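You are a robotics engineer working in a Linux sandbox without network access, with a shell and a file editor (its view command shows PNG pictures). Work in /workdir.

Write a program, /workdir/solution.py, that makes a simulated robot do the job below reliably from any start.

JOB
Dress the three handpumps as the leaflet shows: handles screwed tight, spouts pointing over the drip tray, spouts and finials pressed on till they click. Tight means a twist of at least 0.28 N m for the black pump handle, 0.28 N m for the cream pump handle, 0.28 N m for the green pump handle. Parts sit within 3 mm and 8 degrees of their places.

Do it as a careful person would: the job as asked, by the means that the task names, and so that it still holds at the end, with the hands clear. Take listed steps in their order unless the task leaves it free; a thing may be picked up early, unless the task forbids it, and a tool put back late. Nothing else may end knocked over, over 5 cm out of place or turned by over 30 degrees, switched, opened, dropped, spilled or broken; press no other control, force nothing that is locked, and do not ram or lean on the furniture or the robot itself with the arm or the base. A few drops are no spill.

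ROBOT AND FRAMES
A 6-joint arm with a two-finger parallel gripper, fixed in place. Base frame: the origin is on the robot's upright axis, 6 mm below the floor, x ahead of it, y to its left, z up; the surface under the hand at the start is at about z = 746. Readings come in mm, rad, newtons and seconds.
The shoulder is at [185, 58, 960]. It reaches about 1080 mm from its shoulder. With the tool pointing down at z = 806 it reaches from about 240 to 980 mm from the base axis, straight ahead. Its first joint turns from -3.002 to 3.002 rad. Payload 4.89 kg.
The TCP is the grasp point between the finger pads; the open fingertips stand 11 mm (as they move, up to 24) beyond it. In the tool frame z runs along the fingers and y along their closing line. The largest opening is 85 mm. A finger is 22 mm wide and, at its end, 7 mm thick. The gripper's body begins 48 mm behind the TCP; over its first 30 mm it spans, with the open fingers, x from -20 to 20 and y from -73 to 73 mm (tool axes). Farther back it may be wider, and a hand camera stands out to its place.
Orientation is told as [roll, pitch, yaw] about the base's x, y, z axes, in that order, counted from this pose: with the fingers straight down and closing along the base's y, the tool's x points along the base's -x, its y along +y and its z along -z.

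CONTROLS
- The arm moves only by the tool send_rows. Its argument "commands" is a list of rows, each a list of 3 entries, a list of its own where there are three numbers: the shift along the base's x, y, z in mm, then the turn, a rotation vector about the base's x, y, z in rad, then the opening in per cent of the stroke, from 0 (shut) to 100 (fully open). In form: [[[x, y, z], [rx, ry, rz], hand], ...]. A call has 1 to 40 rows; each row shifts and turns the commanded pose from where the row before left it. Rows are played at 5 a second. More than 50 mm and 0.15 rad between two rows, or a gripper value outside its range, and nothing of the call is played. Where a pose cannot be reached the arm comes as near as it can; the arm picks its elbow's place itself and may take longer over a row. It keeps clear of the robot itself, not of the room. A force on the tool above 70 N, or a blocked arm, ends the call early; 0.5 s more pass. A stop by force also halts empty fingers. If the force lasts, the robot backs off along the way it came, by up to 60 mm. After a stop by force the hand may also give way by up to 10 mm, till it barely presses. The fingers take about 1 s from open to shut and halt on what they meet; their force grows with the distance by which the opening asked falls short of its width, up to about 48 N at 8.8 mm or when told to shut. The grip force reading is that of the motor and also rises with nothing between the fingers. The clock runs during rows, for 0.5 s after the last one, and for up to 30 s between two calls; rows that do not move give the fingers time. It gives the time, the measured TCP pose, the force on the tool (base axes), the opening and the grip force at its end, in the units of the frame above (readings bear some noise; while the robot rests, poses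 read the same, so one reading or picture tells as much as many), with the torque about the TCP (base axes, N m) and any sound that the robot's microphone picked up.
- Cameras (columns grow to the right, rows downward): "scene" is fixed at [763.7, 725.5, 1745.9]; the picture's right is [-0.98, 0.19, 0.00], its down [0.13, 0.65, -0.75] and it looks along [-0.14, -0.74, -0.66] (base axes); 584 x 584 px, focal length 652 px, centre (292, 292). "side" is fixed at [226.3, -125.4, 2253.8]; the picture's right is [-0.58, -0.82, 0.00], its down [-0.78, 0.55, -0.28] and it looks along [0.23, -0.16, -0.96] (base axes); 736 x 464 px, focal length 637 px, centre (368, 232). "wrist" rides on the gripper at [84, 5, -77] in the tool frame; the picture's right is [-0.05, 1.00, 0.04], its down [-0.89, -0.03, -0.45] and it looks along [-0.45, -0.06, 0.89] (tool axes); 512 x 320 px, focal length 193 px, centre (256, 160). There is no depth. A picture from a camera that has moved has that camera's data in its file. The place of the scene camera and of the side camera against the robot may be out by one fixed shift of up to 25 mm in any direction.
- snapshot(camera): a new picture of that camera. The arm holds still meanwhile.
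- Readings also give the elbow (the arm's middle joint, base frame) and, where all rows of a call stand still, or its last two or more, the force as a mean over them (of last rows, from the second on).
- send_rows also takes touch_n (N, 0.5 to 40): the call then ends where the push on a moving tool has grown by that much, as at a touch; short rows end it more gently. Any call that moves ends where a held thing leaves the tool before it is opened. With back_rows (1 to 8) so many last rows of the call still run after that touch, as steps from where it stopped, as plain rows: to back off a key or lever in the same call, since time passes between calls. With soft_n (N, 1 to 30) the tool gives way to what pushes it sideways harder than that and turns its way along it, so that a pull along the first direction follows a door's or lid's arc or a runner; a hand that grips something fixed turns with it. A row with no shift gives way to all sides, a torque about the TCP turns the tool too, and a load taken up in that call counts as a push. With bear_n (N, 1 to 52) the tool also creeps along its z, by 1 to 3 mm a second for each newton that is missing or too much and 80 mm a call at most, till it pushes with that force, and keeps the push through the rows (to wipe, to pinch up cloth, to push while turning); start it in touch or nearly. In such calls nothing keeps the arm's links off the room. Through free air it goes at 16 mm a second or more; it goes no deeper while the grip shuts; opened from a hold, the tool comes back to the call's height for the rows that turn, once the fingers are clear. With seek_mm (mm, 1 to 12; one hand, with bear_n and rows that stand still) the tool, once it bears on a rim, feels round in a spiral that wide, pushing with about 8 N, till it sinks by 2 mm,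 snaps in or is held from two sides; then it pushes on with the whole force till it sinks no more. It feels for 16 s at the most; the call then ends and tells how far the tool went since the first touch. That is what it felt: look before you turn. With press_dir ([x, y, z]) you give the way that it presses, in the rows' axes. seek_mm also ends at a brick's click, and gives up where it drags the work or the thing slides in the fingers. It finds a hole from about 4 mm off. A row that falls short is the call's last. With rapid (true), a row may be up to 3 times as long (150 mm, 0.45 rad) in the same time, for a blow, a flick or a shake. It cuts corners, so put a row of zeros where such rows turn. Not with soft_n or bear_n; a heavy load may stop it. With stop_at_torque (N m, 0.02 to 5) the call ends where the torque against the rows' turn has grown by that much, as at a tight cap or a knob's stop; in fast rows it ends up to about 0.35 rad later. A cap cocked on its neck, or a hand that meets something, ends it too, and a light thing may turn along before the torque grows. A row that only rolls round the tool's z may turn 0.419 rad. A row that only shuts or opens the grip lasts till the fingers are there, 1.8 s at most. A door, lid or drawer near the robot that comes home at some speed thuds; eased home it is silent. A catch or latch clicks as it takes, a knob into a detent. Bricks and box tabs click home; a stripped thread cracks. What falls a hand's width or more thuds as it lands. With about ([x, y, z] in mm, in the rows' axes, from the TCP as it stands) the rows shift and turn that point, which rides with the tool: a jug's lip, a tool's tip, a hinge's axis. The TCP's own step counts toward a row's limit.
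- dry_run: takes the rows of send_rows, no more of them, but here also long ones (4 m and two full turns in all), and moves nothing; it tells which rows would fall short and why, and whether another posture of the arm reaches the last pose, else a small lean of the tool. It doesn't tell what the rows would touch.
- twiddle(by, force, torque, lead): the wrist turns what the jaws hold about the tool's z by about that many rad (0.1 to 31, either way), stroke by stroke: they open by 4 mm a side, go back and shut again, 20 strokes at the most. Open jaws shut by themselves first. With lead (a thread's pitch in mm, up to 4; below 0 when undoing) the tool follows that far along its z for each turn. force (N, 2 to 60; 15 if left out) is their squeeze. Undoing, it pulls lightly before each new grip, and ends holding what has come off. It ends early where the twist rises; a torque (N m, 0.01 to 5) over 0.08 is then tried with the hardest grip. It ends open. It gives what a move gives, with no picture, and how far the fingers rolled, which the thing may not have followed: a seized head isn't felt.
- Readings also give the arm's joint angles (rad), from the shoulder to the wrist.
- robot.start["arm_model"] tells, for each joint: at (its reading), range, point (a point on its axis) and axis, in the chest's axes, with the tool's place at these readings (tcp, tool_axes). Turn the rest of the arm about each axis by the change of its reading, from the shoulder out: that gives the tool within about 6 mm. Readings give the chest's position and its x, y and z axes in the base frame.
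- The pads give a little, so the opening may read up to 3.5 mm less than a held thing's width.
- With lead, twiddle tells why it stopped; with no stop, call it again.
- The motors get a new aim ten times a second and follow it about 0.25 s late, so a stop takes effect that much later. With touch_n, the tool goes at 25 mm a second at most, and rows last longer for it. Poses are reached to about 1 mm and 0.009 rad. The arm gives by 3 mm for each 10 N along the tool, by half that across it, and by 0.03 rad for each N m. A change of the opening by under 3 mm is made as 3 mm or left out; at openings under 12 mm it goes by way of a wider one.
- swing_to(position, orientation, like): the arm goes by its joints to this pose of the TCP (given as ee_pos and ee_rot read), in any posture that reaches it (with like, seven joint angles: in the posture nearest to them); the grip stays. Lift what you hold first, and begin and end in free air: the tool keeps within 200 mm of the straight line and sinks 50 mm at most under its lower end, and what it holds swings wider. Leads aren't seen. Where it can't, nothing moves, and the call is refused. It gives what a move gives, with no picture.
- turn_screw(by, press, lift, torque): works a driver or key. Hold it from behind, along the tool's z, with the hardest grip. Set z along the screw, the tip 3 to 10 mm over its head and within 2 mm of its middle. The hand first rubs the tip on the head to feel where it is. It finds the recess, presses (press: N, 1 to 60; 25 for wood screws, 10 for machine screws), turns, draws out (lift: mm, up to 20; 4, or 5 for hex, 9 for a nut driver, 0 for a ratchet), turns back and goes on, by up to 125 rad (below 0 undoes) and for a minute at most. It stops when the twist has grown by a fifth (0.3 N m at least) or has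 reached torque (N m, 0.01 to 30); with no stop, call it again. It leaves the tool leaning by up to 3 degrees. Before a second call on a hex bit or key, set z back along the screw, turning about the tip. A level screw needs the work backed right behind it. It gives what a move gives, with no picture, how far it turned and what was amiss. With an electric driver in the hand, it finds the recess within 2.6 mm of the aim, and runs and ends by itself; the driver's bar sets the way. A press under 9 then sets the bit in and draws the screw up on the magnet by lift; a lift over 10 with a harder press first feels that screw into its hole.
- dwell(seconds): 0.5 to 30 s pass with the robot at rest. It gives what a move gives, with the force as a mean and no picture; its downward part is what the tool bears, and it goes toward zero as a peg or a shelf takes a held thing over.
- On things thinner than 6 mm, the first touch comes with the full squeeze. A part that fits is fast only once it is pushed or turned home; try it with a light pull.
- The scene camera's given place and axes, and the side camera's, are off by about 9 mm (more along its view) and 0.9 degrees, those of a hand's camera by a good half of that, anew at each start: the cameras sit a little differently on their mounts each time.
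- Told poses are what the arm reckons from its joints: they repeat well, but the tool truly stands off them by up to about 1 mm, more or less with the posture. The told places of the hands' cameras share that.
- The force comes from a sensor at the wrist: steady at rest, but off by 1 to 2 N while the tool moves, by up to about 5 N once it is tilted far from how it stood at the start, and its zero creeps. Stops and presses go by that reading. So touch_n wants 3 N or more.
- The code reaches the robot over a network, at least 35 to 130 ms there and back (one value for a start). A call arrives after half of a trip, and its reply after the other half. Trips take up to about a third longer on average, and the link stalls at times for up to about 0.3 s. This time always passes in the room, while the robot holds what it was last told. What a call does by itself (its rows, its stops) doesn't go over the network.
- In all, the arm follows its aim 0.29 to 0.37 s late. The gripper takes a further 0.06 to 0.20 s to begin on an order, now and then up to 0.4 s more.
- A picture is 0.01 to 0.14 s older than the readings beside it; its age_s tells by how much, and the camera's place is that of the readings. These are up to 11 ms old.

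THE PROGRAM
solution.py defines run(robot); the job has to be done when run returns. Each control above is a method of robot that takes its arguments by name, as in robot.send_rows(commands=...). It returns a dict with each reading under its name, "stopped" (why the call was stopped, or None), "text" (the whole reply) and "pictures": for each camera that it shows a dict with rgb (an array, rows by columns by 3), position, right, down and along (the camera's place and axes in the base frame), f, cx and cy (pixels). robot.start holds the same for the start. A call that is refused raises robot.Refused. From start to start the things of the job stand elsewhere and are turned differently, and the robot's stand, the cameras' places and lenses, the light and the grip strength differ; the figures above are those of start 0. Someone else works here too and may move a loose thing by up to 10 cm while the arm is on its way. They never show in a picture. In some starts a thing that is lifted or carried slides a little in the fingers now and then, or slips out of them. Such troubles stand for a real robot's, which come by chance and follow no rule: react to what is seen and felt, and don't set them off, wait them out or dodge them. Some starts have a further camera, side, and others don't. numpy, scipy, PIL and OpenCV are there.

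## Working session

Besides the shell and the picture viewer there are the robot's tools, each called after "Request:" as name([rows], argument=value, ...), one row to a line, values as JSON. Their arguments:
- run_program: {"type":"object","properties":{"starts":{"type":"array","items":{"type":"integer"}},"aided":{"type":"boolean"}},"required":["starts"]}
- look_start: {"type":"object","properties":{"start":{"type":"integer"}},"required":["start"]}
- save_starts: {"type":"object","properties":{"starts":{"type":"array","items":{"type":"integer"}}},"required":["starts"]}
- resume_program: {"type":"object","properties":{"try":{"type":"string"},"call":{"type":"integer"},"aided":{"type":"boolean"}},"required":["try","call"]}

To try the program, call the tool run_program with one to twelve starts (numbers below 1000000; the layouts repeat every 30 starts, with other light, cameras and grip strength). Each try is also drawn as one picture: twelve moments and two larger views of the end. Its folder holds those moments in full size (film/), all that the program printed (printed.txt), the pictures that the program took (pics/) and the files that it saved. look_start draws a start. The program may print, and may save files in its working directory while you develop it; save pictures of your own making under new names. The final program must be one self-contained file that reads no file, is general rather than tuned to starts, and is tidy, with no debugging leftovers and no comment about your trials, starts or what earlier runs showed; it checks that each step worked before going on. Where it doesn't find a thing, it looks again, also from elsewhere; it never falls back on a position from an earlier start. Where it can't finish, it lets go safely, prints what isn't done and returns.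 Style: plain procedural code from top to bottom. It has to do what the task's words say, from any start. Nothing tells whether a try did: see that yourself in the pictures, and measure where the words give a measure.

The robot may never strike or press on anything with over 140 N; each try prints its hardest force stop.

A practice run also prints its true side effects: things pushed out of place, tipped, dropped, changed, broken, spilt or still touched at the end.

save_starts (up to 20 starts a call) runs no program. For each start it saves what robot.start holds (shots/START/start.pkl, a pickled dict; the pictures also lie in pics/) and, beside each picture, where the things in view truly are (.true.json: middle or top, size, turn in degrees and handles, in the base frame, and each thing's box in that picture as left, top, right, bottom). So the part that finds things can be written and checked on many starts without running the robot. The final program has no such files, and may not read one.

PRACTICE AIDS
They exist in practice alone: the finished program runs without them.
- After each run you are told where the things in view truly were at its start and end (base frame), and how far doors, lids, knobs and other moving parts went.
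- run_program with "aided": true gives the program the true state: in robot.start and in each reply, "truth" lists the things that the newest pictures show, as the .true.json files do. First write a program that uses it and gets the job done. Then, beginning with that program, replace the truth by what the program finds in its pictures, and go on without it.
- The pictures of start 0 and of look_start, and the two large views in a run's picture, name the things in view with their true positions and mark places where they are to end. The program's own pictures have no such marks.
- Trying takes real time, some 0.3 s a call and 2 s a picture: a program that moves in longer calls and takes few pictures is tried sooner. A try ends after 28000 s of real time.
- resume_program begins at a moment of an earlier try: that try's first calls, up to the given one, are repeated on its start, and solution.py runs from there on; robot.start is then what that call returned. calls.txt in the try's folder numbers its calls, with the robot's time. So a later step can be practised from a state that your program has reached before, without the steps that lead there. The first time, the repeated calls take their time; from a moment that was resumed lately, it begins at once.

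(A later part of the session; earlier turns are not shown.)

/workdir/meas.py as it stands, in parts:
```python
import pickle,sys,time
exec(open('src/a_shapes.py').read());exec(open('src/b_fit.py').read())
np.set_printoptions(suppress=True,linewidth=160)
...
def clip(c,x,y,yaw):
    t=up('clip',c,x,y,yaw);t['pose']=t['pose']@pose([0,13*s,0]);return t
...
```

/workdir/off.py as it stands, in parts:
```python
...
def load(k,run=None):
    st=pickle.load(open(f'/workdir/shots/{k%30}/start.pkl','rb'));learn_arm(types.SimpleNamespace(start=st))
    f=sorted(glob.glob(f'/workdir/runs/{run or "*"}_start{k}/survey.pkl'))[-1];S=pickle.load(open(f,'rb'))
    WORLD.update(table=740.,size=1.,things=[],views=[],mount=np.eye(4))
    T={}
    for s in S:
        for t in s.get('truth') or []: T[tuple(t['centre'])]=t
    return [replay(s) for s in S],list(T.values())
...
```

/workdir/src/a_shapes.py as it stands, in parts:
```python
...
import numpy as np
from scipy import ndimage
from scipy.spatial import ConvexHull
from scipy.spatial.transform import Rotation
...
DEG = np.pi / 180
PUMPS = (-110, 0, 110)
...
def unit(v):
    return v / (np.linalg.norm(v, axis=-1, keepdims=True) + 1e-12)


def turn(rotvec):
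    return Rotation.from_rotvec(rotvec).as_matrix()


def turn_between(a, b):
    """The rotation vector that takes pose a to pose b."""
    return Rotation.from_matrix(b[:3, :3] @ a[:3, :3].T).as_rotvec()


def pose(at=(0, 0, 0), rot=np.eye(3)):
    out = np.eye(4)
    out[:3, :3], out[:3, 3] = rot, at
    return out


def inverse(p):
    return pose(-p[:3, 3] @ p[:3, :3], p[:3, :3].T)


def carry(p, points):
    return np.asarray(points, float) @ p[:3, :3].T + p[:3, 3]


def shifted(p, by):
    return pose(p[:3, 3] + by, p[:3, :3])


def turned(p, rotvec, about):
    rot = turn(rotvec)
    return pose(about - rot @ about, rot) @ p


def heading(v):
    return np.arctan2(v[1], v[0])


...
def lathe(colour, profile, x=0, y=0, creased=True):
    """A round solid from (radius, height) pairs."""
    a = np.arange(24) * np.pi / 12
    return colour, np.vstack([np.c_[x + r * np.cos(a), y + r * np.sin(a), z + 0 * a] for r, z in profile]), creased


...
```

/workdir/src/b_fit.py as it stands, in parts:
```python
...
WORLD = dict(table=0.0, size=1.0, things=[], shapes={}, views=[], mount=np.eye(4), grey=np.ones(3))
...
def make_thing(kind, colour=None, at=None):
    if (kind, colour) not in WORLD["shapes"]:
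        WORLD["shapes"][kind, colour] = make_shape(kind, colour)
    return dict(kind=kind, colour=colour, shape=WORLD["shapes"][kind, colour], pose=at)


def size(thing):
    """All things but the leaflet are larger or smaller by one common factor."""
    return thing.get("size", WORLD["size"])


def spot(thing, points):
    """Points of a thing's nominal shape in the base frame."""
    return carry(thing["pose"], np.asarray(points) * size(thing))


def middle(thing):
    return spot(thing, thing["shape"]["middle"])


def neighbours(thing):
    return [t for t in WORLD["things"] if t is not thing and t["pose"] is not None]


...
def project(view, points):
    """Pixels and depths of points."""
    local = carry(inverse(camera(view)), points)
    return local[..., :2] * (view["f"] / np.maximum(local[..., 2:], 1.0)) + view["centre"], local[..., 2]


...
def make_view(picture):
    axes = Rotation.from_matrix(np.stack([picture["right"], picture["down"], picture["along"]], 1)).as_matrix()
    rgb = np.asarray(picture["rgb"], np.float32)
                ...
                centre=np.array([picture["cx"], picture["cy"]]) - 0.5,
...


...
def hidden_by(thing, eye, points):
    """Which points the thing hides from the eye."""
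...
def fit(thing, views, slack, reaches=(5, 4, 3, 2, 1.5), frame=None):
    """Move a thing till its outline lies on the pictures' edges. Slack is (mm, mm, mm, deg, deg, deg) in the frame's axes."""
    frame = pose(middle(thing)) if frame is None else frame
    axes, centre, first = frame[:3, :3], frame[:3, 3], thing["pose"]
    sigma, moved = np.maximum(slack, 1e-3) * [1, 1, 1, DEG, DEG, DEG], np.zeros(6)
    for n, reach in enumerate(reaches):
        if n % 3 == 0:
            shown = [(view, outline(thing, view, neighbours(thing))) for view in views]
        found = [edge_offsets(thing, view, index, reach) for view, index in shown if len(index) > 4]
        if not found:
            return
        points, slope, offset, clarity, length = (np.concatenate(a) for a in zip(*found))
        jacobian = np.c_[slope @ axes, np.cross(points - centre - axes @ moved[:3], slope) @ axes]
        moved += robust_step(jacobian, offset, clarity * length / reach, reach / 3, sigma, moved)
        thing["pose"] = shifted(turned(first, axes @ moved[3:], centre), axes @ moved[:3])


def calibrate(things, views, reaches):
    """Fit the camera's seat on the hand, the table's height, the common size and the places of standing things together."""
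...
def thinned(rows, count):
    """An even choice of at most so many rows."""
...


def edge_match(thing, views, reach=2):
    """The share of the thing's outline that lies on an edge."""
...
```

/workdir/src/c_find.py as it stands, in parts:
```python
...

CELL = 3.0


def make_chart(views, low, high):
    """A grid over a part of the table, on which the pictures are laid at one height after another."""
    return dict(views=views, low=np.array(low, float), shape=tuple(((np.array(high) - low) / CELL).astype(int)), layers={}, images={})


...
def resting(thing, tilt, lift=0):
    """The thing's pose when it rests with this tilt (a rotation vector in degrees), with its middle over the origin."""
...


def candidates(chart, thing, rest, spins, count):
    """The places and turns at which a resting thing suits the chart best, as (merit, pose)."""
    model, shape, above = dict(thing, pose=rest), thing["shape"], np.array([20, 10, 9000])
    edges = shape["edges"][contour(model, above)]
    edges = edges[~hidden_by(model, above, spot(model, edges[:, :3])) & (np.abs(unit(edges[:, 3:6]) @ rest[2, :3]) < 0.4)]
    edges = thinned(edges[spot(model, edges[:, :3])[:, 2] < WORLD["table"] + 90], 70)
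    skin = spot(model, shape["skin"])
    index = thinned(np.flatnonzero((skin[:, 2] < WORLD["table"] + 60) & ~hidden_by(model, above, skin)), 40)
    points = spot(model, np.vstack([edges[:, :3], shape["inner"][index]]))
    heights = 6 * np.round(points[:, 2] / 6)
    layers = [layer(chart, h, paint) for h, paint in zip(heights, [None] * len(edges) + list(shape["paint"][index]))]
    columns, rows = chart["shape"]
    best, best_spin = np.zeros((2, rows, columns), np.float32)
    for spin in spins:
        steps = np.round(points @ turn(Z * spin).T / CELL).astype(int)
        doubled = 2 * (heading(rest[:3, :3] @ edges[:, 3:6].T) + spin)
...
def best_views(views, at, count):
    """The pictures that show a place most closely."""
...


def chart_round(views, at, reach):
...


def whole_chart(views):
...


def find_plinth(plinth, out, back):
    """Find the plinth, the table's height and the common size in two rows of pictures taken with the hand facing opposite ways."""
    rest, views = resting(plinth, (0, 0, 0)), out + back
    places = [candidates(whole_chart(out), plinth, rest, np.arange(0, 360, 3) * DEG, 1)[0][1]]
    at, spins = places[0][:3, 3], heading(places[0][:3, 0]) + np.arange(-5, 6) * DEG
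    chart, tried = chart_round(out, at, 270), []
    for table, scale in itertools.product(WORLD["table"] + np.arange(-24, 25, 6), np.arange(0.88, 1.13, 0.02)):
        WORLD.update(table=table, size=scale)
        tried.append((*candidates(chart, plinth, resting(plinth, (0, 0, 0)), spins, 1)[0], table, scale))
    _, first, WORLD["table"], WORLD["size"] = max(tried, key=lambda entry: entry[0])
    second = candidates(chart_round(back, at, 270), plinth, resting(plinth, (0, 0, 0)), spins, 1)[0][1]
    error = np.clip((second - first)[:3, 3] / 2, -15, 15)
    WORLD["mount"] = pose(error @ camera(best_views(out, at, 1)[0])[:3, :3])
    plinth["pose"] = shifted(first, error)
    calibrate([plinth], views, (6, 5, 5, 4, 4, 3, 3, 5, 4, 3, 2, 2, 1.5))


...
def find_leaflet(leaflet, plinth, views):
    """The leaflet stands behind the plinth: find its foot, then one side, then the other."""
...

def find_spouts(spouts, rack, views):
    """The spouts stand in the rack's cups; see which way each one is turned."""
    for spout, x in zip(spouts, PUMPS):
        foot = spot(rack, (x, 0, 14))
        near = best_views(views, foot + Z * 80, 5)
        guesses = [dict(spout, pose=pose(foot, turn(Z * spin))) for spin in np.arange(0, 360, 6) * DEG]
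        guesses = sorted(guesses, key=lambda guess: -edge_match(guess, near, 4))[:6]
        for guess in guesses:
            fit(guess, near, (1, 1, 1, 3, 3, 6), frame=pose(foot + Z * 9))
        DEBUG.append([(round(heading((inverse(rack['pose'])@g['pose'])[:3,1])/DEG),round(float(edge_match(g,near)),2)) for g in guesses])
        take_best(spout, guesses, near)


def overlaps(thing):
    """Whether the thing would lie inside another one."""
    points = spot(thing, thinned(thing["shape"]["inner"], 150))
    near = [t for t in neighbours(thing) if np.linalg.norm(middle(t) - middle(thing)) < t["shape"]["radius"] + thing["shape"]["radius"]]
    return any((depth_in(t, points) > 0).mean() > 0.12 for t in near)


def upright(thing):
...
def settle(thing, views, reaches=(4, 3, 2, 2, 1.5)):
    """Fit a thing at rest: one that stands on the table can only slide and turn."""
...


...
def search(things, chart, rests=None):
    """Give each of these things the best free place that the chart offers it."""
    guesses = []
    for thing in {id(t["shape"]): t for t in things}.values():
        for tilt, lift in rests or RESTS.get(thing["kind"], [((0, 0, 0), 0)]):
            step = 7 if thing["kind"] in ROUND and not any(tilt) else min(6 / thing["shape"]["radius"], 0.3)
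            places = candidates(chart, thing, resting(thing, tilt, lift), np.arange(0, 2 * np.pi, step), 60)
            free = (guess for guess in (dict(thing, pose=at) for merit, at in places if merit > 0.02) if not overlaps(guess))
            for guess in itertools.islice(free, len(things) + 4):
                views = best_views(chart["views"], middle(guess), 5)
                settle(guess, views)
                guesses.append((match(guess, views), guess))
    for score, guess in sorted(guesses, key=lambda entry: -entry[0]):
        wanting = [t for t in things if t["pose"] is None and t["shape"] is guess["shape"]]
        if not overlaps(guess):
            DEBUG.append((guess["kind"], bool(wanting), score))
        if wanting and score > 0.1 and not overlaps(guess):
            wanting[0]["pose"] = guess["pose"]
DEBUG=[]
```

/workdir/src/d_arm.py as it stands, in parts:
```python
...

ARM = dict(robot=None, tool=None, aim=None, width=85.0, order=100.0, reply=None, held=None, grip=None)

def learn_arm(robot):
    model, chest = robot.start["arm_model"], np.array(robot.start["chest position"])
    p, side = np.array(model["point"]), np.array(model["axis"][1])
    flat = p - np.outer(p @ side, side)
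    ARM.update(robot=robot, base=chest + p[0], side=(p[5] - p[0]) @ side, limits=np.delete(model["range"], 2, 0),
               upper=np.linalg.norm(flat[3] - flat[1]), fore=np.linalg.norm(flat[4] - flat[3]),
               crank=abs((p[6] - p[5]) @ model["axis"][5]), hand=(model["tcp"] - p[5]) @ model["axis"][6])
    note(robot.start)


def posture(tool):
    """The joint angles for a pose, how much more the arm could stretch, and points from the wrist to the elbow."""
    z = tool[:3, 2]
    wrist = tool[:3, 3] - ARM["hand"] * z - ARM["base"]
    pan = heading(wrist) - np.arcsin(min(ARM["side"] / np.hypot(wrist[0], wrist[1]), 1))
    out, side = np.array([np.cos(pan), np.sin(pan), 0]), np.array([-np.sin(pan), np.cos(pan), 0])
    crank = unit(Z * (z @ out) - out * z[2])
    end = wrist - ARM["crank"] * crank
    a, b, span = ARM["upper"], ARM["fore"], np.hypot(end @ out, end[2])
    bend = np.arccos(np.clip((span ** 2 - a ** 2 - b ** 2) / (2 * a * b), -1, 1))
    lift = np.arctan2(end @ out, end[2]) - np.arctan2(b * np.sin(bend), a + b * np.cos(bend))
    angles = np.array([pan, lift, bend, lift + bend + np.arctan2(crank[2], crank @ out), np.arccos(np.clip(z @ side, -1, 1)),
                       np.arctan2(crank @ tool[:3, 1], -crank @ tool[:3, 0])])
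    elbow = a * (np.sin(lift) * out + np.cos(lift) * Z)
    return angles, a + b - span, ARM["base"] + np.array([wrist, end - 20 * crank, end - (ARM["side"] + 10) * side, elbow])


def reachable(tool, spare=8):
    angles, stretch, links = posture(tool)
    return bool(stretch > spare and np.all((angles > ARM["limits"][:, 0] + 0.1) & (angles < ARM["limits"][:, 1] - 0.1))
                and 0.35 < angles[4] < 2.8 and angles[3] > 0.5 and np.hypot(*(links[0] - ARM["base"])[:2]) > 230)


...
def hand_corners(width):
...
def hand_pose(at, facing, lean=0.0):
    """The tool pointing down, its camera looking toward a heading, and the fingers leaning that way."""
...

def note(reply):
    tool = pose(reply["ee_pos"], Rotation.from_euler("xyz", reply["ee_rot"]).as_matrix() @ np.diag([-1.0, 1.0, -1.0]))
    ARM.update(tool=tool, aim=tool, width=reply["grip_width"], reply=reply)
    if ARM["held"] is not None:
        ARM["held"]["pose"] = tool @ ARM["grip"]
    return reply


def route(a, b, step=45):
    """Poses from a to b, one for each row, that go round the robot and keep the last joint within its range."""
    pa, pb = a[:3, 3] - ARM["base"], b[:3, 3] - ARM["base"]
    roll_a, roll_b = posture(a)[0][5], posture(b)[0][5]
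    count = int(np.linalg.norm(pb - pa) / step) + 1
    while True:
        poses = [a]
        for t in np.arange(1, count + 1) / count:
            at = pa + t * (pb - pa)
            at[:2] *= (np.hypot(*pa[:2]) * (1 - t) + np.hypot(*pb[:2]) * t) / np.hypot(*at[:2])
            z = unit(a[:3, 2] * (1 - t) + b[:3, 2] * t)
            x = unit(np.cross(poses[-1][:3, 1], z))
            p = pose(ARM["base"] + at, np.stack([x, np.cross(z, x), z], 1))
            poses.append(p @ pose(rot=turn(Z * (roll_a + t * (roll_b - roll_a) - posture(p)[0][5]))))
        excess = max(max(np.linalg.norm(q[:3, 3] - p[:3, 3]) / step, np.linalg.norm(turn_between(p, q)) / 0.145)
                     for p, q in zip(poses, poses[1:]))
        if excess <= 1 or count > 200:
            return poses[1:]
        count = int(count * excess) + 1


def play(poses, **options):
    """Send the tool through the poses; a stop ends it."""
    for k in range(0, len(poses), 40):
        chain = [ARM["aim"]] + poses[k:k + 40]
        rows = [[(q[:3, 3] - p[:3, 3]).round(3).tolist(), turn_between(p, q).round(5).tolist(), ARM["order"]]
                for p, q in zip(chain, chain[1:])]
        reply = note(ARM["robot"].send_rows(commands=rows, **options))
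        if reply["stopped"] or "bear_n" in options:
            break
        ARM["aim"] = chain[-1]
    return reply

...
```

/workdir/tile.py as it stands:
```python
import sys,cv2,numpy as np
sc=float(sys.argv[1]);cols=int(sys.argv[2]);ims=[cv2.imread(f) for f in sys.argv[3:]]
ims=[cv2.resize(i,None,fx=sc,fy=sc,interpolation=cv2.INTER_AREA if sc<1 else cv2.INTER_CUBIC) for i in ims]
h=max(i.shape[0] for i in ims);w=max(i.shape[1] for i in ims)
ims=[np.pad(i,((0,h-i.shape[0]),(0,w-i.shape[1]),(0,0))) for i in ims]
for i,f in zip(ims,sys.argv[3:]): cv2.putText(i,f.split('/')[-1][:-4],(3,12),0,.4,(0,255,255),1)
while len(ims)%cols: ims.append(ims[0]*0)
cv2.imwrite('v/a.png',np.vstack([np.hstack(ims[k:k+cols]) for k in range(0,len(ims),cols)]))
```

```bash
cd /workdir; python3 -c "
import json,glob,numpy as np
for k in (0,30,23,53,83):
    T={}
    for f in glob.glob(f'shots/{k}/pics/*.true.json'):
        d=json.load(open(f)); d=d if isinstance(d,list) else d.get('things',d)
        for t in d: T[tuple(t['centre'])]=t
    print(k,sorted([(t['name'].split()[-1],int(t['centre'][0]),int(t['centre'][1]),int(np.hypot(t['centre'][0]-60,t['centre'][1]))) for t in T.values()]))
"; python3 tile.py 1 3 shots/23/pics/000_scene.png shots/53/pics/000_scene.png shots/30/pics/000_scene.png
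```

```text
0 [('clip', 184, -548, 561), ('clip', 231, -382, 418), ('clip', 338, -672, 727), ('collar', 522, -86, 469), ('collar', 632, -89, 578), ('collar', 1009, -313, 999), ('ferrule', 662, 51, 604), ('ferrule', 756, -273, 747), ('ferrule', 830, -344, 843), ('finial', 315, -320, 409), ('finial', 805, -232, 780), ('grid', 458, -592, 713), ('handle', 670, -136, 624), ('handle', 670, 21, 610), ('spout', 165, -645, 653), ('tray', 467, -302, 506)]
30 [('clip', 184, -548, 561), ('clip', 231, -382, 418), ('clip', 338, -672, 727), ('collar', 522, -86, 469), ('collar', 632, -89, 578), ('collar', 1009, -313, 999), ('ferrule', 662, 54, 604), ('ferrule', 756, -273, 747), ('ferrule', 830, -344, 843), ('finial', 315, -320, 409), ('finial', 805, -232, 780), ('grid', 458, -592, 713), ('handle', 663, -133, 617), ('handle', 667, 27, 607), ('spout', 165, -645, 653), ('tray', 467, -302, 506)]
23 [('clip', 430, -928, 999), ('clip', 704, -956, 1152), ('clip', 801, -616, 963), ('collar', 380, -208, 381), ('collar', 546, -204, 527), ('collar', 849, -109, 796), ('ferrule', 371, -93, 324), ('ferrule', 470, -126, 428), ('ferrule', 632, -182, 600), ('finial', 610, -104, 559), ('finial', 782, -358, 805), ('grid', 466, -634, 752), ('handle', 370, 41, 312), ('handle', 442, -202, 432), ('spout', 415, -806, 880), ('tray', 458, -418, 577)]
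53 [('clip', 438, -728, 820), ('clip', 712, -756, 998), ('clip', 809, -416, 856), ('collar', 387, -8, 327), ('collar', 553, -4, 493), ('collar', 856, 90, 801), ('ferrule', 378, 107, 335), ('ferrule', 478, 74, 424), ('ferrule', 639, 18, 579), ('finial', 617, 96, 565), ('finial', 790, -159, 747), ('grid', 473, -200, 458), ('handle', 383, 232, 397), ('handle', 448, 0, 388), ('spout', 423, -606, 706), ('tray', 474, -448, 610)]
83 [('clip', 438, -728, 820), ('clip', 711, -756, 997), ('clip', 809, -416, 856), ('collar', 387, -8, 327), ('collar', 553, -4, 493), ('collar', 856, 90, 801), ('ferrule', 378, 107, 335), ('ferrule', 478, 74, 424), ('ferrule', 639, 18, 579), ('finial', 617, 96, 565), ('finial', 790, -159, 747), ('grid', 473, -201, 459), ('handle', 376, 242, 398), ('handle', 448, -2, 388), ('spout', 423, -606, 706), ('tray', 474, -448, 610)]
```

View /workdir/v/a.png

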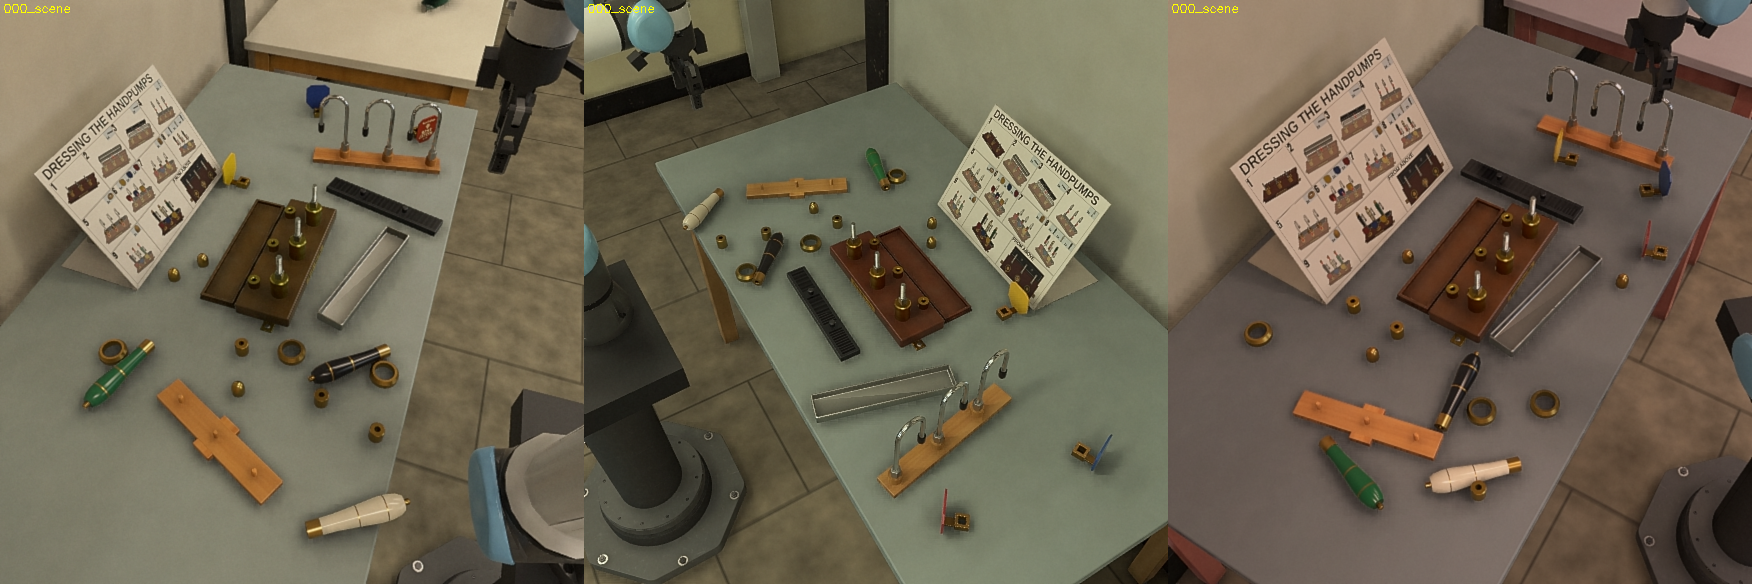

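```bash
cd /workdir
python3 - <<'E'
import re
s=open('src/d_arm.py').read()
s=s.replace('''ARM = dict(robot=None, tool=None, aim=None, width=85.0, order=100.0, reply=None, held=None, grip=None)''',
'''ARM = dict(robot=None, tool=None, aim=None, width=85.0, opening=85.0, force=None, clicked=False, held=None, grip=None)''')
s=s.replace('''                and 0.35 < angles[4] < 2.8 and angles[3] > 0.5 and np.hypot(*(links[0] - ARM["base"])[:2]) > 230)''',
'''                and abs(angles[0]) < 1.88 and angles[3] > 0.5 and 0.35 < angles[4] < 2.8 and radius_of(links[0]) > 240)''')
s=s.replace('''def posture(tool):''','''def radius_of(points):
    return np.linalg.norm(points[..., :2] - ARM["base"][:2], axis=-1)


def posture(tool):''')
i=s.index('def note(reply):')
s=s[:i]+'''def note(reply):
    """Take in the readings of a reply."""
    tool = pose(reply["ee_pos"], Rotation.from_euler("xyz", reply["ee_rot"]).as_matrix() @ np.diag([-1.0, 1.0, -1.0]))
    ARM.update(tool=tool, aim=tool, width=reply["grip_width"], force=np.array(reply["ft_force"]))
    ARM["clicked"] |= any(sound in str(reply.get("heard")) for sound in ("snap", "click"))
    if ARM["held"] is not None:
        ARM["held"]["pose"] = tool @ ARM["grip"]
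        if "left the tool" in str(reply["stopped"]) or ARM["width"] < ARM["held"]["gripped"] - 12:
            thing, ARM["held"] = ARM["held"], None
            raise RuntimeError(f"the {name(thing)} slipped out of the fingers")
    return reply


def route(a, b, step=45):
    """Poses from a to b, one for each row, that go round the robot and keep the last joint within its range."""
    roll_a, roll_b = posture(a)[0][5], posture(b)[0][5]
    count = int(distance(a, b) / step) + 1
    while True:
        poses = [a]
        for t in np.arange(1, count + 1) / count:
            blend = a + t * (b - a)
            z = unit(blend[:3, 2])
            x = unit(np.cross(poses[-1][:3, 1], z))
            p = at_radius(pose(blend[:3, 3], np.stack([x, np.cross(z, x), z], 1)), radius_of(a[:3, 3]) * (1 - t) + radius_of(b[:3, 3]) * t)
            poses.append(rolled(p, roll_a + t * (roll_b - roll_a) - posture(p)[0][5]))
        excess = max(max(distance(p, q) / step, np.linalg.norm(turn_between(p, q)) / 0.145) for p, q in zip(poses, poses[1:]))
        if excess <= 1 or count > 200:
            return poses[1:]
        count = int(count * excess) + 1


def at_radius(p, radius):
    return shifted(p, (p[:3, 3] - ARM["base"]) * [1, 1, 0] * (radius / radius_of(p[:3, 3]) - 1))


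def play(poses, **options):
    """Send the tool through the poses. Gives the reason if it was stopped."""
    for k in range(0, len(poses), 40):
        chain = [ARM["aim"]] + poses[k:k + 40]
        rows = [[(q[:3, 3] - p[:3, 3]).round(3).tolist(), turn_between(p, q).round(5).tolist(), float(min(ARM["opening"] / 0.85, 100))]
                for p, q in zip(chain, chain[1:])]
        stopped = note(ARM["robot"].send_rows(commands=rows, **options))["stopped"]
        if stopped or "bear_n" in options:
            return stopped
        if distance(ARM["tool"], chain[-1]) > 6 + 0.6 * np.linalg.norm(ARM["force"]):
            return "fell short"
        ARM["aim"] = chain[-1]
    return None


def move(target, step, **options):
    return play(route(ARM["aim"], target, step) + [target], **options)


def trim(target):
    """In free air, take out what is left between the measured pose and the target."""
    for _ in range(2):
        if distance(ARM["tool"], target) > 0.7 or np.linalg.norm(turn_between(ARM["tool"], target)) > 0.005:
            move(target @ inverse(ARM["tool"]) @ ARM["aim"], 5, touch_n=6)


def jaws(opening):
    ARM["opening"] = opening
    play([ARM["aim"]] * 2)


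def snap():
    """A picture from the hand's camera, with the fingers masked."""
    view = make_view(ARM["robot"].snapshot(camera="wrist")["pictures"]["wrist"])
    mask = np.zeros(view["free"].shape, np.uint8)
    for corners in hand_corners(ARM["width"])[:5].reshape(-1, 8, 3):
        pixels = project(view, carry(ARM["tool"], corners))[0]
        cv2.fillConvexPoly(mask, cv2.convexHull(pixels.round().astype(np.int32)), 1)
    view["free"][cv2.dilate(mask, np.ones((7, 7))) > 0] = 0
    return view
'''
open('src/d_arm.py','w').write(s)
s=open('src/a_shapes.py').read()
s=s.replace('''def heading(v):''','''def rolled(p, angle):
    return p @ pose(rot=turn(Z * angle))


def at_height(p, height):
    return shifted(p, Z * (height - p[2, 3]))


def distance(a, b):
    return np.linalg.norm(a[:3, 3] - b[:3, 3])


def heading(v):''').replace("import ConvexHull","import ConvexHull, cKDTree").replace("from scipy import ndimage\n","")
open('src/a_shapes.py','w').write(s)
s=open('src/b_fit.py').read()
s=s.replace('''def size(thing):''','''def name(thing):
    return " ".join(filter(None, (thing["colour"], thing["kind"])))


def size(thing):''').replace('''def neighbours(thing):''','''def skin(thing):
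    return spot(thing, thing["shape"]["skin"])


def neighbours(thing):''')
open('src/b_fit.py','w').write(s)
s=open('src/c_find.py').read()
s=s.replace('''    skin = spot(model, shape["skin"])
    index = thinned(np.flatnonzero((skin[:, 2] < WORLD["table"] + 60) & ~hidden_by(model, above, skin)), 40)''','''    index = thinned(np.flatnonzero((skin(model)[:, 2] < WORLD["table"] + 60) & ~hidden_by(model, above, skin(model))), 40)''')
open('src/c_find.py','w').write(s)
E
cat > src/e_travel.py <<'E'


# ---------------------------------------------------------------- travelling over the table

def cells(points):
    return tuple(np.clip(points[:, :2] / 5 + 260, 0, 519).astype(int).T)


def scenery(things):
    """The things' surface points, and a map of the heights at which they are safely passed over."""
    cloud = np.vstack([skin(thing) for thing in things])
    relief = np.full((520, 520), WORLD["table"] + 65)
    np.maximum.at(relief, cells(cloud), cloud[:, 2])
    return dict(cloud=cloud, relief=25 + cv2.dilate(relief, cv2.getStructuringElement(cv2.MORPH_ELLIPSE, (13, 13))))


def hand_points(width):
    """Points on the hand and the wrist, in the tool frame."""
    corners = hand_corners(width).reshape(-1, 8, 3)
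    wrist = lathe(None, [(39, z) for z in (-98, -140, -180, -220)])[1][::3]
    return np.vstack([*corners, *(corners[:, [0, 1, 4, 5]] + corners[:, [2, 3, 6, 7]]) / 2, wrist])


def overhead(tool, points, scene):
    """The pose raised till the arm, and these points that ride with the tool, clear everything below them."""
    for _ in range(2):
        links = posture(tool)[2]
        spine = np.vstack([np.linspace(a, b, n) for a, b, n in zip(links, links[1:], (3, 4, 9))])
        body = np.vstack([carry(tool, points)] + [spine + 25 * side - 40 * Z for side in (X, -X, Y, -Y)])
        tool = shifted(tool, Z * max((scene["relief"][cells(body)] - body[:, 2]).max(), 0))
    return tool


def flight(start, target, points, scene):
    """A way that goes straight up and then over everything to above the target; None if it is out of reach."""
    low = [at_height(p, min(start[2, 3], target[2, 3])) for p in (start, target)]
    vias = [at_radius(p, np.clip(radius_of(p[:3, 3]), 560, 700)) for p in low]
    for stops in (low, [low[0], vias[0], low[1]], [low[0], vias[1], low[1]], [low[0], *vias, low[1]]):
        poses = low[:1] + [p for a, b in zip(stops, stops[1:]) for p in route(a, b, 32)]
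        needs = np.array([overhead(p, points, scene)[2, 3] for p in [start] + poses[1:-1] + [target]])
        ridge = np.minimum(np.maximum.accumulate(needs), np.maximum.accumulate(needs[::-1])[::-1])
        apart = np.abs(np.subtract.outer(np.arange(len(poses)), np.arange(len(poses))))
        poses = [at_height(p, h) for p, h in zip(poses, (ridge - 34 * np.maximum(apart - 1, 0)).max(1))]
        if all(reachable(p, 0) for p in poses):
            return route(start, poses[0], 30) + poses + route(poses[-1], at_height(target, needs[-1]), 30)
    return None


def travel(target):
    """Bring the hand and its load above the target. Tells whether there is a way."""
    points = [hand_points(ARM["width"]), hand_points(ARM["opening"])]
    if ARM["held"] is not None:
        points.append(carry(inverse(ARM["tool"]), thinned(skin(ARM["held"]), 300)))
    poses = flight(ARM["aim"], target, np.vstack(points), scenery(neighbours(ARM["held"])))
    stopped = poses and play(poses + poses[-1:])
    if stopped:
        raise RuntimeError(f"the arm did not get through ({stopped})")
    return poses is not None


def picture_of(at, facing, lean, span):
    """Look at a place from this side, lean and distance. Gives a list of one picture, or of none if that is out of reach."""
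    tool = hand_pose((0, 0, 0), facing, lean * DEG)
    eye = tool @ ARM["camera"]
    tool = shifted(tool, at - carry(eye, Z * span))
    return [snap()] if travel(at_radius(tool, np.clip(radius_of(tool[:3, 3]), 380, 760))) else []
E
cat > src/f_survey.py <<'E'


# ---------------------------------------------------------------- surveying the table

CLIPS = ("red", "blue", "yellow")
HANDLES = ("black", "cream", "green")


def sweep():
    """Two rows of pictures from high above the table, taken with the hand facing opposite ways."""
    scene = ARM["robot"].start["pictures"]["scene"]
    eye, along = np.array(scene["position"]), np.array(scene["along"])
    bearing, height = heading(eye + along * (WORLD["table"] - eye[2]) / along[2] - ARM["base"]), WORLD["table"] + 365
    ARM["opening"], rows = 85, ([], [])
    move(at_height(ARM["aim"], height), 45)
    for views, radius, way, count in zip(rows, (720, 500), (1, -1), (7, 5)):
        limit = 1.8 - np.arcsin(ARM["side"] / radius)
        for b in np.linspace(*np.clip(bearing + way * np.array([-50, 50]) * DEG, -limit, limit), count):
            at = [*(ARM["base"][:2] + radius * np.array([np.cos(b), np.sin(b)])), height]
            move(hand_pose(at, b + way * 90 * DEG, -15 * DEG), 45)
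            views.append(snap())
    return rows


def balance_white(views):
    """The fingers are a neutral grey, so they give the camera's colour cast."""
    fingers = cv2.erode((views[0]["free"] == 0).astype(np.uint8), np.ones((21, 21))) > 0
    grey = np.mean([view["rgb"][fingers].mean(0) for view in views], 0)
    WORLD["grey"] = grey / grey.mean()


def things_of(*kinds):
    return [thing for thing in WORLD["things"] if thing["kind"] in kinds]


def find_everything(out, back):
    kinds = ["plinth", "leaflet", "spout rack", "peg board", "tray", "grid"] + ["spout", "collar", "ferrule", "finial"] * 3
    WORLD["things"] = ([make_thing(kind) for kind in kinds] + [make_thing("clip", colour) for colour in CLIPS]
                       + [make_thing("handle", colour) for colour in HANDLES])
    plinth, leaflet, rack = WORLD["things"][:3]
    balance_white(out + back)
    find_plinth(plinth, out, back)
    find_leaflet(leaflet, plinth, out + back)
    chart = whole_chart(out + back)
    search([rack], chart)
    if rack["pose"] is not None:
        find_spouts(things_of("spout"), rack, out + back)
    for group in (["grid"], ["tray"], ["handle"], ["peg board"], ["clip"], ["collar"], ["ferrule", "finial"]):
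        search(things_of(*group), chart)


def measure_closely(plinth, views):
    """Close, slanted pictures of the plinth tell exactly how the camera sits and how high the table is."""
    at, back, close = spot(plinth, (0, 50, 50)), heading(plinth["pose"][:3, 1]), []
    for side, lean, span in ((-90, -25, 260), (-70, 30, 300), (0, 35, 270), (70, 30, 300), (90, -25, 260)):
        close += picture_of(at, back + side * DEG, lean, span)
    table = WORLD["table"]
    calibrate([plinth], views + close, (6, 5, 4, 4, 3, 3, 2, 2, 1.5, 1.5))
    for thing in neighbours(plinth):
        thing["pose"] = shifted(thing["pose"], Z * (WORLD["table"] - table))
        settle(thing, best_views(views + close, middle(thing), 6))
E
python3 - <<'E'
s=open('/workdir/src/d_arm.py').read()
s=s.replace('''    note(robot.start)
''','''    note(robot.start)
    ARM["camera"] = inverse(ARM["tool"]) @ make_view(robot.start["pictures"]["wrist"])["told"]
''')
open('/workdir/src/d_arm.py','w').write(s)
s=open('/workdir/src/c_find.py').read()
a=s.index('def find_spouts');b=s.index('def overlaps')
s=s[:a]+'''def find_spouts(spouts, rack, views):
    """The spouts stand in the rack's cups: see which way round the rack stands, and how each spout is turned."""
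    options = []
    for rack["pose"] in (rack["pose"], turned(rack["pose"], Z * np.pi, middle(rack))):
        settle(rack, best_views(views, middle(rack), 5))
        found = []
        for foot in spot(rack, [(x, 0, 14) for x in PUMPS]):
            near = best_views(views, foot + Z * 80, 5)
            guesses = [dict(spouts[0], pose=pose(foot, turn(Z * spin))) for spin in np.arange(0, 360, 6) * DEG]
            guesses = sorted(guesses, key=lambda guess: -edge_match(guess, near, 4))[:6]
            for guess in guesses:
                fit(guess, near, (1, 1, 1, 3, 3, 6), frame=pose(foot + Z * 9))
            found.append(max(((edge_match(guess, near), guess["pose"]) for guess in guesses), key=first))
        options.append((sum(map(first, found)), rack["pose"], found))
    _, rack["pose"], found = max(options, key=first)
    for spout, (_, at) in zip(spouts, found):
        spout["pose"] = at


'''+s[b:]
s=s.replace('''        if not overlaps(guess):
            DEBUG.append((guess["kind"], bool(wanting), score))
''','').replace('DEBUG=[]\n','').replace('''            wanting[0]["pose"] = guess["pose"]''','''            wanting[0].update(pose=guess["pose"], score=score)''')
s=s.replace('''    _, first, WORLD["table"], WORLD["size"] = max(tried, key=lambda entry: entry[0])
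    second = candidates(chart_round(back, at, 270), plinth, resting(plinth, (0, 0, 0)), spins, 1)[0][1]
    error = np.clip((second - first)[:3, 3] / 2, -15, 15)''','''    _, going, WORLD["table"], WORLD["size"] = max(tried, key=first)
    coming = candidates(chart_round(back, at, 270), plinth, resting(plinth, (0, 0, 0)), spins, 1)[0][1]
    error = np.clip((coming - going)[:3, 3] / 2, -15, 15)''').replace('shifted(first, error)','shifted(going, error)').replace('sorted(guesses, key=lambda entry: -entry[0])','sorted(guesses, key=first, reverse=True)')
s=s.replace('''    places = [candidates(whole_chart(out), plinth, rest, np.arange(0, 360, 3) * DEG, 1)[0][1]]
    at, spins = places[0][:3, 3], heading(places[0][:3, 0]) + np.arange(-5, 6) * DEG''','''    rough = candidates(whole_chart(out), plinth, rest, np.arange(0, 360, 3) * DEG, 1)[0][1]
    at, spins = rough[:3, 3], heading(rough[:3, 0]) + np.arange(-5, 6) * DEG''')
s=s.replace('''CELL = 3.0

''','''CELL = 3.0


def first(entry):
    return entry[0]

''')
open('/workdir/src/c_find.py','w').write(s)
s=open('/workdir/src/b_fit.py').read()
s=s.replace('axes, centre, first = frame','axes, centre, begin = frame').replace('turned(first, axes','turned(begin, axes')
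open('/workdir/src/b_fit.py','w').write(s)
E
mv src/x_exp.py x_exp_old.py
cat > e7.py <<'E'
import pickle,time
SHOTS=[];_mv=make_view
def run(robot):
    learn_arm(robot);WORLD['table']=742.
    _s=robot.snapshot
    class R:
        def __getattr__(s,k): return getattr(robot,k)
        def snapshot(s,camera):
            q=_s(camera=camera);SHOTS.append(dict(pic=q['pictures']['wrist'],tool=ARM['tool'],width=ARM['width'],truth=q.get('truth')));return q
        def send_rows(s,**k):
            r=robot.send_rows(**k)
            if r['stopped'] or 'short' in r['text']: print(r['text'][-300:])
            return r
    ARM['robot']=R()
    try:
        out,back=sweep();t0=time.process_time();find_everything(out,back);print('cpu',time.process_time()-t0,WORLD['table'],WORLD['size'],WORLD['mount'][:3,3])
        P,L=WORLD['things'][:2]
        measure_closely(P,out+back);print(len(SHOTS),WORLD['table'],WORLD['size'],WORLD['mount'][:3,3])
        picture_of(spot(L,(-45,50,87)),heading(L['pose'][:3,1]),30,220)
    finally:
        pickle.dump(SHOTS,open('survey.pkl','wb'));pickle.dump({k:v for k,v in robot.start.items()},open('start.pkl','wb'))
E
cat src/[a-w]_*.py e7.py > solution.py; python3 -c "
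import pickle;s=pickle.load(open('shots/0/start.pkl','rb'));print(s['arm_model']['range'])
import numpy as np
for k in list(range(30))+[30,53,83]:
    s=pickle.load(open(f'shots/{k}/start.pkl','rb'));c=s['pictures']['scene'];p=np.array(c['position']);a=np.array(c['along']);q=p+a*(742-p[2])/a[2];print(k,s['ee_pos'],s['ee_rot'],round(np.degrees(np.arctan2(q[1],q[0]-60))),end=' | ')
"; python3 -m pyflakes solution.py; df -h . | tail -1
```

```text
[[-2.96706, 2.96706], [-1.65806, 1.95477], [0.0, 0.0], [0.03491, 2.86234], [-1.15192, 4.76475], [-2.96706, 2.96706], [-3.05433, 3.05433]]
0 [414.2, -443.0, 1112.4] [0.0, 0.0, 0.0] -39 | 1 [285.3, -448.9, 1147.2] [0.0, 0.0, 0.0] -44 | 2 [286.9, -481.4, 1128.6] [0.0, 0.002, 0.0] -49 | 3 [43.1, -545.2, 1126.0] [0.0, 0.0, 0.0] -58 | 4 [551.5, 104.0, 1059.2] [-0.001, -0.002, 0.002] -32 | 5 [539.8, -317.6, 1136.2] [0.0, 0.0, 0.0] -42 | 6 [617.9, 33.4, 1099.9] [0.0, 0.0, 0.0] -47 | 7 [314.9, -478.1, 1143.0] [0.0, 0.0, 0.0] -34 | 8 [391.4, -320.2, 1041.7] [0.002, 0.0, 0.002] -28 | 9 [414.4, -329.8, 1131.7] [0.0, 0.0, -0.002] -26 | 10 [557.0, -61.4, 1099.6] [0.0, 0.0, 0.002] -28 | 11 [366.4, -265.8, 1117.7] [0.0, 0.002, 0.004] -40 | 12 [499.2, -297.0, 1076.8] [-0.002, 0.0, 0.0] -26 | 13 [67.8, -610.1, 1057.4] [0.0, 0.0, 0.0] -56 | 14 [165.4, -410.7, 1117.9] [-0.002, 0.0, 0.0] -31 | 15 [454.7, -368.7, 1129.1] [0.0, 0.0, 0.0] -58 | 16 [525.1, -195.7, 1128.5] [0.002, 0.0, -0.003] -49 | 17 [63.4, -493.1, 1117.6] [0.0, 0.0, 0.0] -44 | 18 [437.9, -422.5, 1062.8] [0.0, 0.0, 0.0] -31 | 19 [575.9, -164.6, 1068.5] [0.0, 0.0, 0.0] -44 | 20 [559.4, -112.1, 1077.6] [0.0, 0.0, 0.0] -2 | 21 [623.2, 32.0, 1115.5] [-0.002, -0.002, -0.002] -33 | 22 [557.4, -83.6, 1106.2] [0.0, 0.0, 0.0] -36 | 23 [304.2, -360.6, 1129.9] [0.002, 0.0, 0.0] -32 | 24 [435.9, -146.7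, 1112.0] [0.0, 0.0, 0.002] -7 | 25 [161.5, -526.1, 1081.6] [0.002, 0.0, 0.0] -31 | 26 [320.4, -447.9, 1040.0] [0.002, 0.002, 0.0] -38 | 27 [452.2, -329.9, 1074.0] [0.0, 0.0, 0.002] -43 | 28 [504.3, 192.5, 1136.8] [0.0, -0.002, 0.0] -34 | 29 [539.5, 150.7, 1060.8] [0.003, 0.002, 0.003] 58 | 30 [263.7, -516.4, 1067.3] [0.0, 0.0, 0.0] -33 | 53 [404.2, 177.1, 1106.7] [0.0, -0.002, -0.002] -22 | 83 [551.7, 198.2, 1100.3] [0.0, 0.002, 0.0] -22 | /dev/vda        252G  1.9G   80G   3% /
python3.13: No module named pyflakes
```

```bash
cd /workdir; python3 - <<'E'
s=open('src/f_survey.py').read()
s=s.replace('''        limit = 1.8 - np.arcsin(ARM["side"] / radius)
        for b in np.linspace(*np.clip(bearing + way * np.array([-50, 50]) * DEG, -limit, limit), count):''','''        limits = np.arcsin(ARM["side"] / radius) + [-1.78, 1.78]
        for b in np.linspace(*np.clip(bearing + way * np.array([-50, 50]) * DEG, *limits), count):''')
open('src/f_survey.py','w').write(s)
E
cat src/[a-w]_*.py e7.py > solution.py
```

```text
(no output)
```

Request:
run_program(starts=[12,13,14,15], aided=true)

```text
start 12: the program ran to its end; ended at 85 s after 37 calls; force stops 0; side effects: none; picture: runs/016_start12/film.png
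truly, at the start (base frame, mm): drip tray middle [461.0, -258.0, 757.0], turned -132.0 degrees; drip grid middle [294.0, -492.0, 761.0], turned -17.0 degrees; pillar collar middle [652.0, -17.0, 754.0], turned -130.0 degrees; red pump clip middle [492.0, -562.0, 784.0], turned -83.0 degrees; handle ferrule middle [624.0, -127.0, 760.0], turned 55.0 degrees; pillar collar middle [529.0, 3.0, 754.0], turned 35.0 degrees; blue pump clip middle [222.0, -780.0, 784.0], turned 119.0 degrees; handle ferrule middle [505.0, -119.0, 760.0], turned -113.0 degrees; pillar collar middle [749.0, -186.0, 754.0], turned -105.0 degrees; yellow pump clip middle [367.0, -220.0, 784.0], turned 146.0 degrees; handle ferrule middle [801.0, -263.0, 760.0], turned 5.0 degrees; black pump handle middle [851.0, 86.0, 763.0], turned -117.0 degrees; brass finial middle [902.0, -219.0, 761.0], turned 33.0 degrees; swan neck spout middle [230.0, -572.0, 847.0], turned -136.0 degrees; cream pump handle middle [766.0, 171.0, 763.0], turned 63.0 degrees; brass finial middle [585.0, -50.0, 761.0], turned 2.0 degrees
truly, at the end (base frame, mm): drip tray middle [461.0, -258.0, 757.0], turned -132.0 degrees; drip grid middle [294.0, -492.0, 761.0], turned -17.0 degrees; pillar collar middle [652.0, -17.0, 754.0], turned -130.0 degrees; red pump clip middle [492.0, -562.0, 784.0], turned -83.0 degrees; handle ferrule middle [624.0, -127.0, 760.0], turned 55.0 degrees; pillar collar middle [529.0, 3.0, 754.0], turned 35.0 degrees; blue pump clip middle [222.0, -780.0, 784.0], turned 119.0 degrees; handle ferrule middle [505.0, -119.0, 760.0], turned -113.0 degrees; pillar collar middle [749.0, -186.0, 754.0], turned -105.0 degrees; yellow pump clip middle [367.0, -220.0, 784.0], turned 146.0 degrees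; handle ferrule middle [801.0, -263.0, 760.0], turned 5.0 degrees; black pump handle middle [851.0, 86.0, 763.0], turned -117.0 degrees; brass finial middle [902.0, -219.0, 761.0], turned 33.0 degrees; swan neck spout middle [230.0, -572.0, 847.0], turned -136.0 degrees; cream pump handle middle [766.0, 171.0, 763.0], turned 63.0 degrees; brass finial middle [585.0, -50.0, 761.0], turned 2.0 degrees
cpu 33.982001458 747.5718140994161 1.0226014561393784 [ 2.01938472 -6.67523345 -1.54119893]
17 746.5313338044333 1.0218109512713065 [ 1.71078342 -8.89871322 -0.71124143]

start 13: the program ran to its end; ended at 28 s after 25 calls; force stops 0; side effects: none; picture: runs/016_start13/film.png
truly, at the start (base frame, mm): drip tray middle [156.0, -648.0, 743.0], turned -56.0 degrees; drip grid middle [280.0, -488.0, 747.0], turned -118.0 degrees; pillar collar middle [520.0, -356.0, 739.0], turned 153.0 degrees; red pump clip middle [243.0, -1005.0, 770.0], turned 37.0 degrees; handle ferrule middle [894.0, -361.0, 746.0], turned 60.0 degrees; pillar collar middle [633.0, -622.0, 739.0], turned 44.0 degrees; blue pump clip middle [331.0, -907.0, 770.0], turned -75.0 degrees; handle ferrule middle [612.0, -378.0, 746.0], turned 12.0 degrees; pillar collar middle [618.0, -492.0, 739.0], turned 150.0 degrees; yellow pump clip middle [90.0, -734.0, 770.0], turned 124.0 degrees; handle ferrule middle [799.0, -267.0, 746.0], turned 63.0 degrees; black pump handle middle [680.0, -585.0, 754.0], turned 86.0 degrees; brass finial middle [333.0, -312.0, 746.0], turned 123.0 degrees; swan neck spout middle [-22.0, -812.0, 835.0], turned -145.0 degrees; cream pump handle middle [644.0, -453.0, 759.0], turned -23.0 degrees; brass finial middle [515.0, -188.0, 746.0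], turned -53.0 degrees
truly, at the end (base frame, mm): drip tray middle [156.0, -648.0, 743.0], turned -56.0 degrees; drip grid middle [280.0, -488.0, 747.0], turned -118.0 degrees; pillar collar middle [520.0, -356.0, 739.0], turned 153.0 degrees; red pump clip middle [243.0, -1005.0, 770.0], turned 37.0 degrees; handle ferrule middle [894.0, -361.0, 746.0], turned 60.0 degrees; pillar collar middle [633.0, -622.0, 739.0], turned 44.0 degrees; blue pump clip middle [331.0, -907.0, 770.0], turned -75.0 degrees; handle ferrule middle [612.0, -378.0, 746.0], turned 12.0 degrees; pillar collar middle [618.0, -492.0, 739.0], turned 150.0 degrees; yellow pump clip middle [90.0, -734.0, 770.0], turned 124.0 degrees; handle ferrule middle [799.0, -267.0, 746.0], turned 63.0 degrees; black pump handle middle [680.0, -585.0, 754.0], turned 86.0 degrees; brass finial middle [333.0, -312.0, 746.0], turned 123.0 degrees; swan neck spout middle [-22.0, -812.0, 835.0], turned -145.0 degrees; cream pump handle middle [644.0, -453.0, 759.0], turned -23.0 degrees; brass finial middle [515.0, -188.0, 746.0], turned -53.0 degrees
cpu 31.635672756 723.3416794573744 1.0447872685034452 [3.17137333 3.17668043 0.38463014]
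12 723.3403492031218 1.0447119608607636 [3.18070288 3.15538867 0.38210756]

start 14: the program ran to its end; ended at 84 s after 37 calls; force stops 0; side effects: none; picture: runs/016_start14/film.png
truly, at the start (base frame, mm): drip tray middle [435.0, -251.0, 750.0], turned -138.0 degrees; drip grid middle [383.0, -520.0, 755.0], turned -41.0 degrees; pillar collar middle [666.0, -108.0, 747.0], turned -62.0 degrees; red pump clip middle [270.0, -529.0, 778.0], turned -5.0 degrees; handle ferrule middle [795.0, -163.0, 754.0], turned 128.0 degrees; pillar collar middle [815.0, -322.0, 747.0], turned -60.0 degrees; blue pump clip middle [474.0, -783.0, 778.0], turned 22.0 degrees; handle ferrule middle [870.0, -263.0, 754.0], turned 53.0 degrees; pillar collar middle [557.0, -55.0, 747.0], turned 160.0 degrees; yellow pump clip middle [362.0, -649.0, 778.0], turned 87.0 degrees; handle ferrule middle [761.0, -63.0, 754.0], turned 28.0 degrees; black pump handle middle [754.0, 81.0, 756.0], turned -28.0 degrees; brass finial middle [818.0, 2.0, 754.0], turned 144.0 degrees; swan neck spout middle [165.0, -605.0, 845.0], turned -128.0 degrees; cream pump handle middle [970.0, -98.0, 770.0], turned -61.0 degrees; brass finial middle [763.0, -476.0, 754.0], turned 116.0 degrees
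truly, at the end (base frame, mm): drip tray middle [435.0, -251.0, 750.0], turned -138.0 degrees; drip grid middle [383.0, -520.0, 755.0], turned -41.0 degrees; pillar collar middle [666.0, -108.0, 747.0], turned -62.0 degrees; red pump clip middle [270.0, -529.0, 778.0], turned -5.0 degrees; handle ferrule middle [795.0, -163.0, 754.0], turned 128.0 degrees; pillar collar middle [815.0, -322.0, 747.0], turned -60.0 degrees; blue pump clip middle [474.0, -783.0, 778.0], turned 22.0 degrees; handle ferrule middle [870.0, -263.0, 754.0], turned 53.0 degrees; pillar collar middle [557.0, -55.0, 747.0], turned 160.0 degrees; yellow pump clip middle [362.0, -649.0, 778.0], turned 87.0 degrees; handle ferrule middle [761.0, -63.0, 754.0], turned 28.0 degrees; black pump handle middle [754.0, 81.0, 756.0], turned -28.0 degrees; brass finial middle [818.0, 2.0, 754.0], turned 144.0 degrees; swan neck spout middle [165.0, -605.0, 845.0], turned -128.0 degrees; cream pump handle middle [970.0, -98.0, 770.0], turned -61.0 degrees; brass finial middle [763.0, -476.0, 754.0], turned 116.0 degrees
cpu 33.538369945 735.0234237813797 1.0774155972975423 [ 0.0878291  -0.64433183 -0.0793976 ]
17 737.9234831084434 1.0772819349133866 [ 0.23400581 -0.58132777 -3.56684273]

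start 15: the program ran to its end; ended at 29 s after 25 calls; force stops 0; side effects: none; picture: runs/016_start15/film.png
truly, at the start (base frame, mm): drip tray middle [267.0, -408.0, 750.0], turned -108.0 degrees; drip grid middle [244.0, -679.0, 754.0], turned -43.0 degrees; pillar collar middle [487.0, -257.0, 747.0], turned 158.0 degrees; red pump clip middle [411.0, -839.0, 777.0], turned -58.0 degrees; handle ferrule middle [458.0, -42.0, 753.0], turned 45.0 degrees; pillar collar middle [774.0, -130.0, 747.0], turned -37.0 degrees; blue pump clip middle [78.0, -574.0, 777.0], turned 59.0 degrees; handle ferrule middle [645.0, -37.0, 753.0], turned 63.0 degrees; pillar collar middle [663.0, -397.0, 747.0], turned 4.0 degrees; yellow pump clip middle [24.0, -951.0, 777.0], turned -78.0 degrees; handle ferrule middle [650.0, -477.0, 753.0], turned -167.0 degrees; black pump handle middle [582.0, -416.0, 767.0], turned 160.0 degrees; brass finial middle [765.0, -485.0, 754.0], turned -102.0 degrees; swan neck spout middle [30.0, -692.0, 842.0], turned -121.0 degrees; cream pump handle middle [663.0, -178.0, 770.0], turned 117.0 degrees; brass finial middle [490.0, -177.0, 754.0], turned -27.0 degrees
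truly, at the end (base frame, mm): drip tray middle [267.0, -408.0, 750.0], turned -108.0 degrees; drip grid middle [244.0, -679.0, 754.0], turned -43.0 degrees; pillar collar middle [487.0, -257.0, 747.0], turned 158.0 degrees; red pump clip middle [411.0, -839.0, 777.0], turned -58.0 degrees; handle ferrule middle [458.0, -42.0, 753.0], turned 45.0 degrees; pillar collar middle [774.0, -130.0, 747.0], turned -37.0 degrees; blue pump clip middle [78.0, -574.0, 777.0], turned 59.0 degrees; handle ferrule middle [645.0, -37.0, 753.0], turned 63.0 degrees; pillar collar middle [663.0, -397.0, 747.0], turned 4.0 degrees; yellow pump clip middle [24.0, -951.0, 777.0], turned -78.0 degrees; handle ferrule middle [650.0, -477.0, 753.0], turned -167.0 degrees; black pump handle middle [582.0, -416.0, 767.0], turned 160.0 degrees; brass finial middle [765.0, -485.0, 754.0], turned -102.0 degrees; swan neck spout middle [30.0, -692.0, 842.0], turned -121.0 degrees; cream pump handle middle [663.0, -178.0, 770.0], turned 117.0 degrees; brass finial middle [490.0, -177.0, 754.0], turned -27.0 degrees
cpu 32.790679063 740.6649179601557 1.0486488666887994 [-2.63148435  4.69892599  0.44097698]
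12 740.6315591225559 1.0485696853892383 [-2.62951017  4.70660335  0.447262  ]
```

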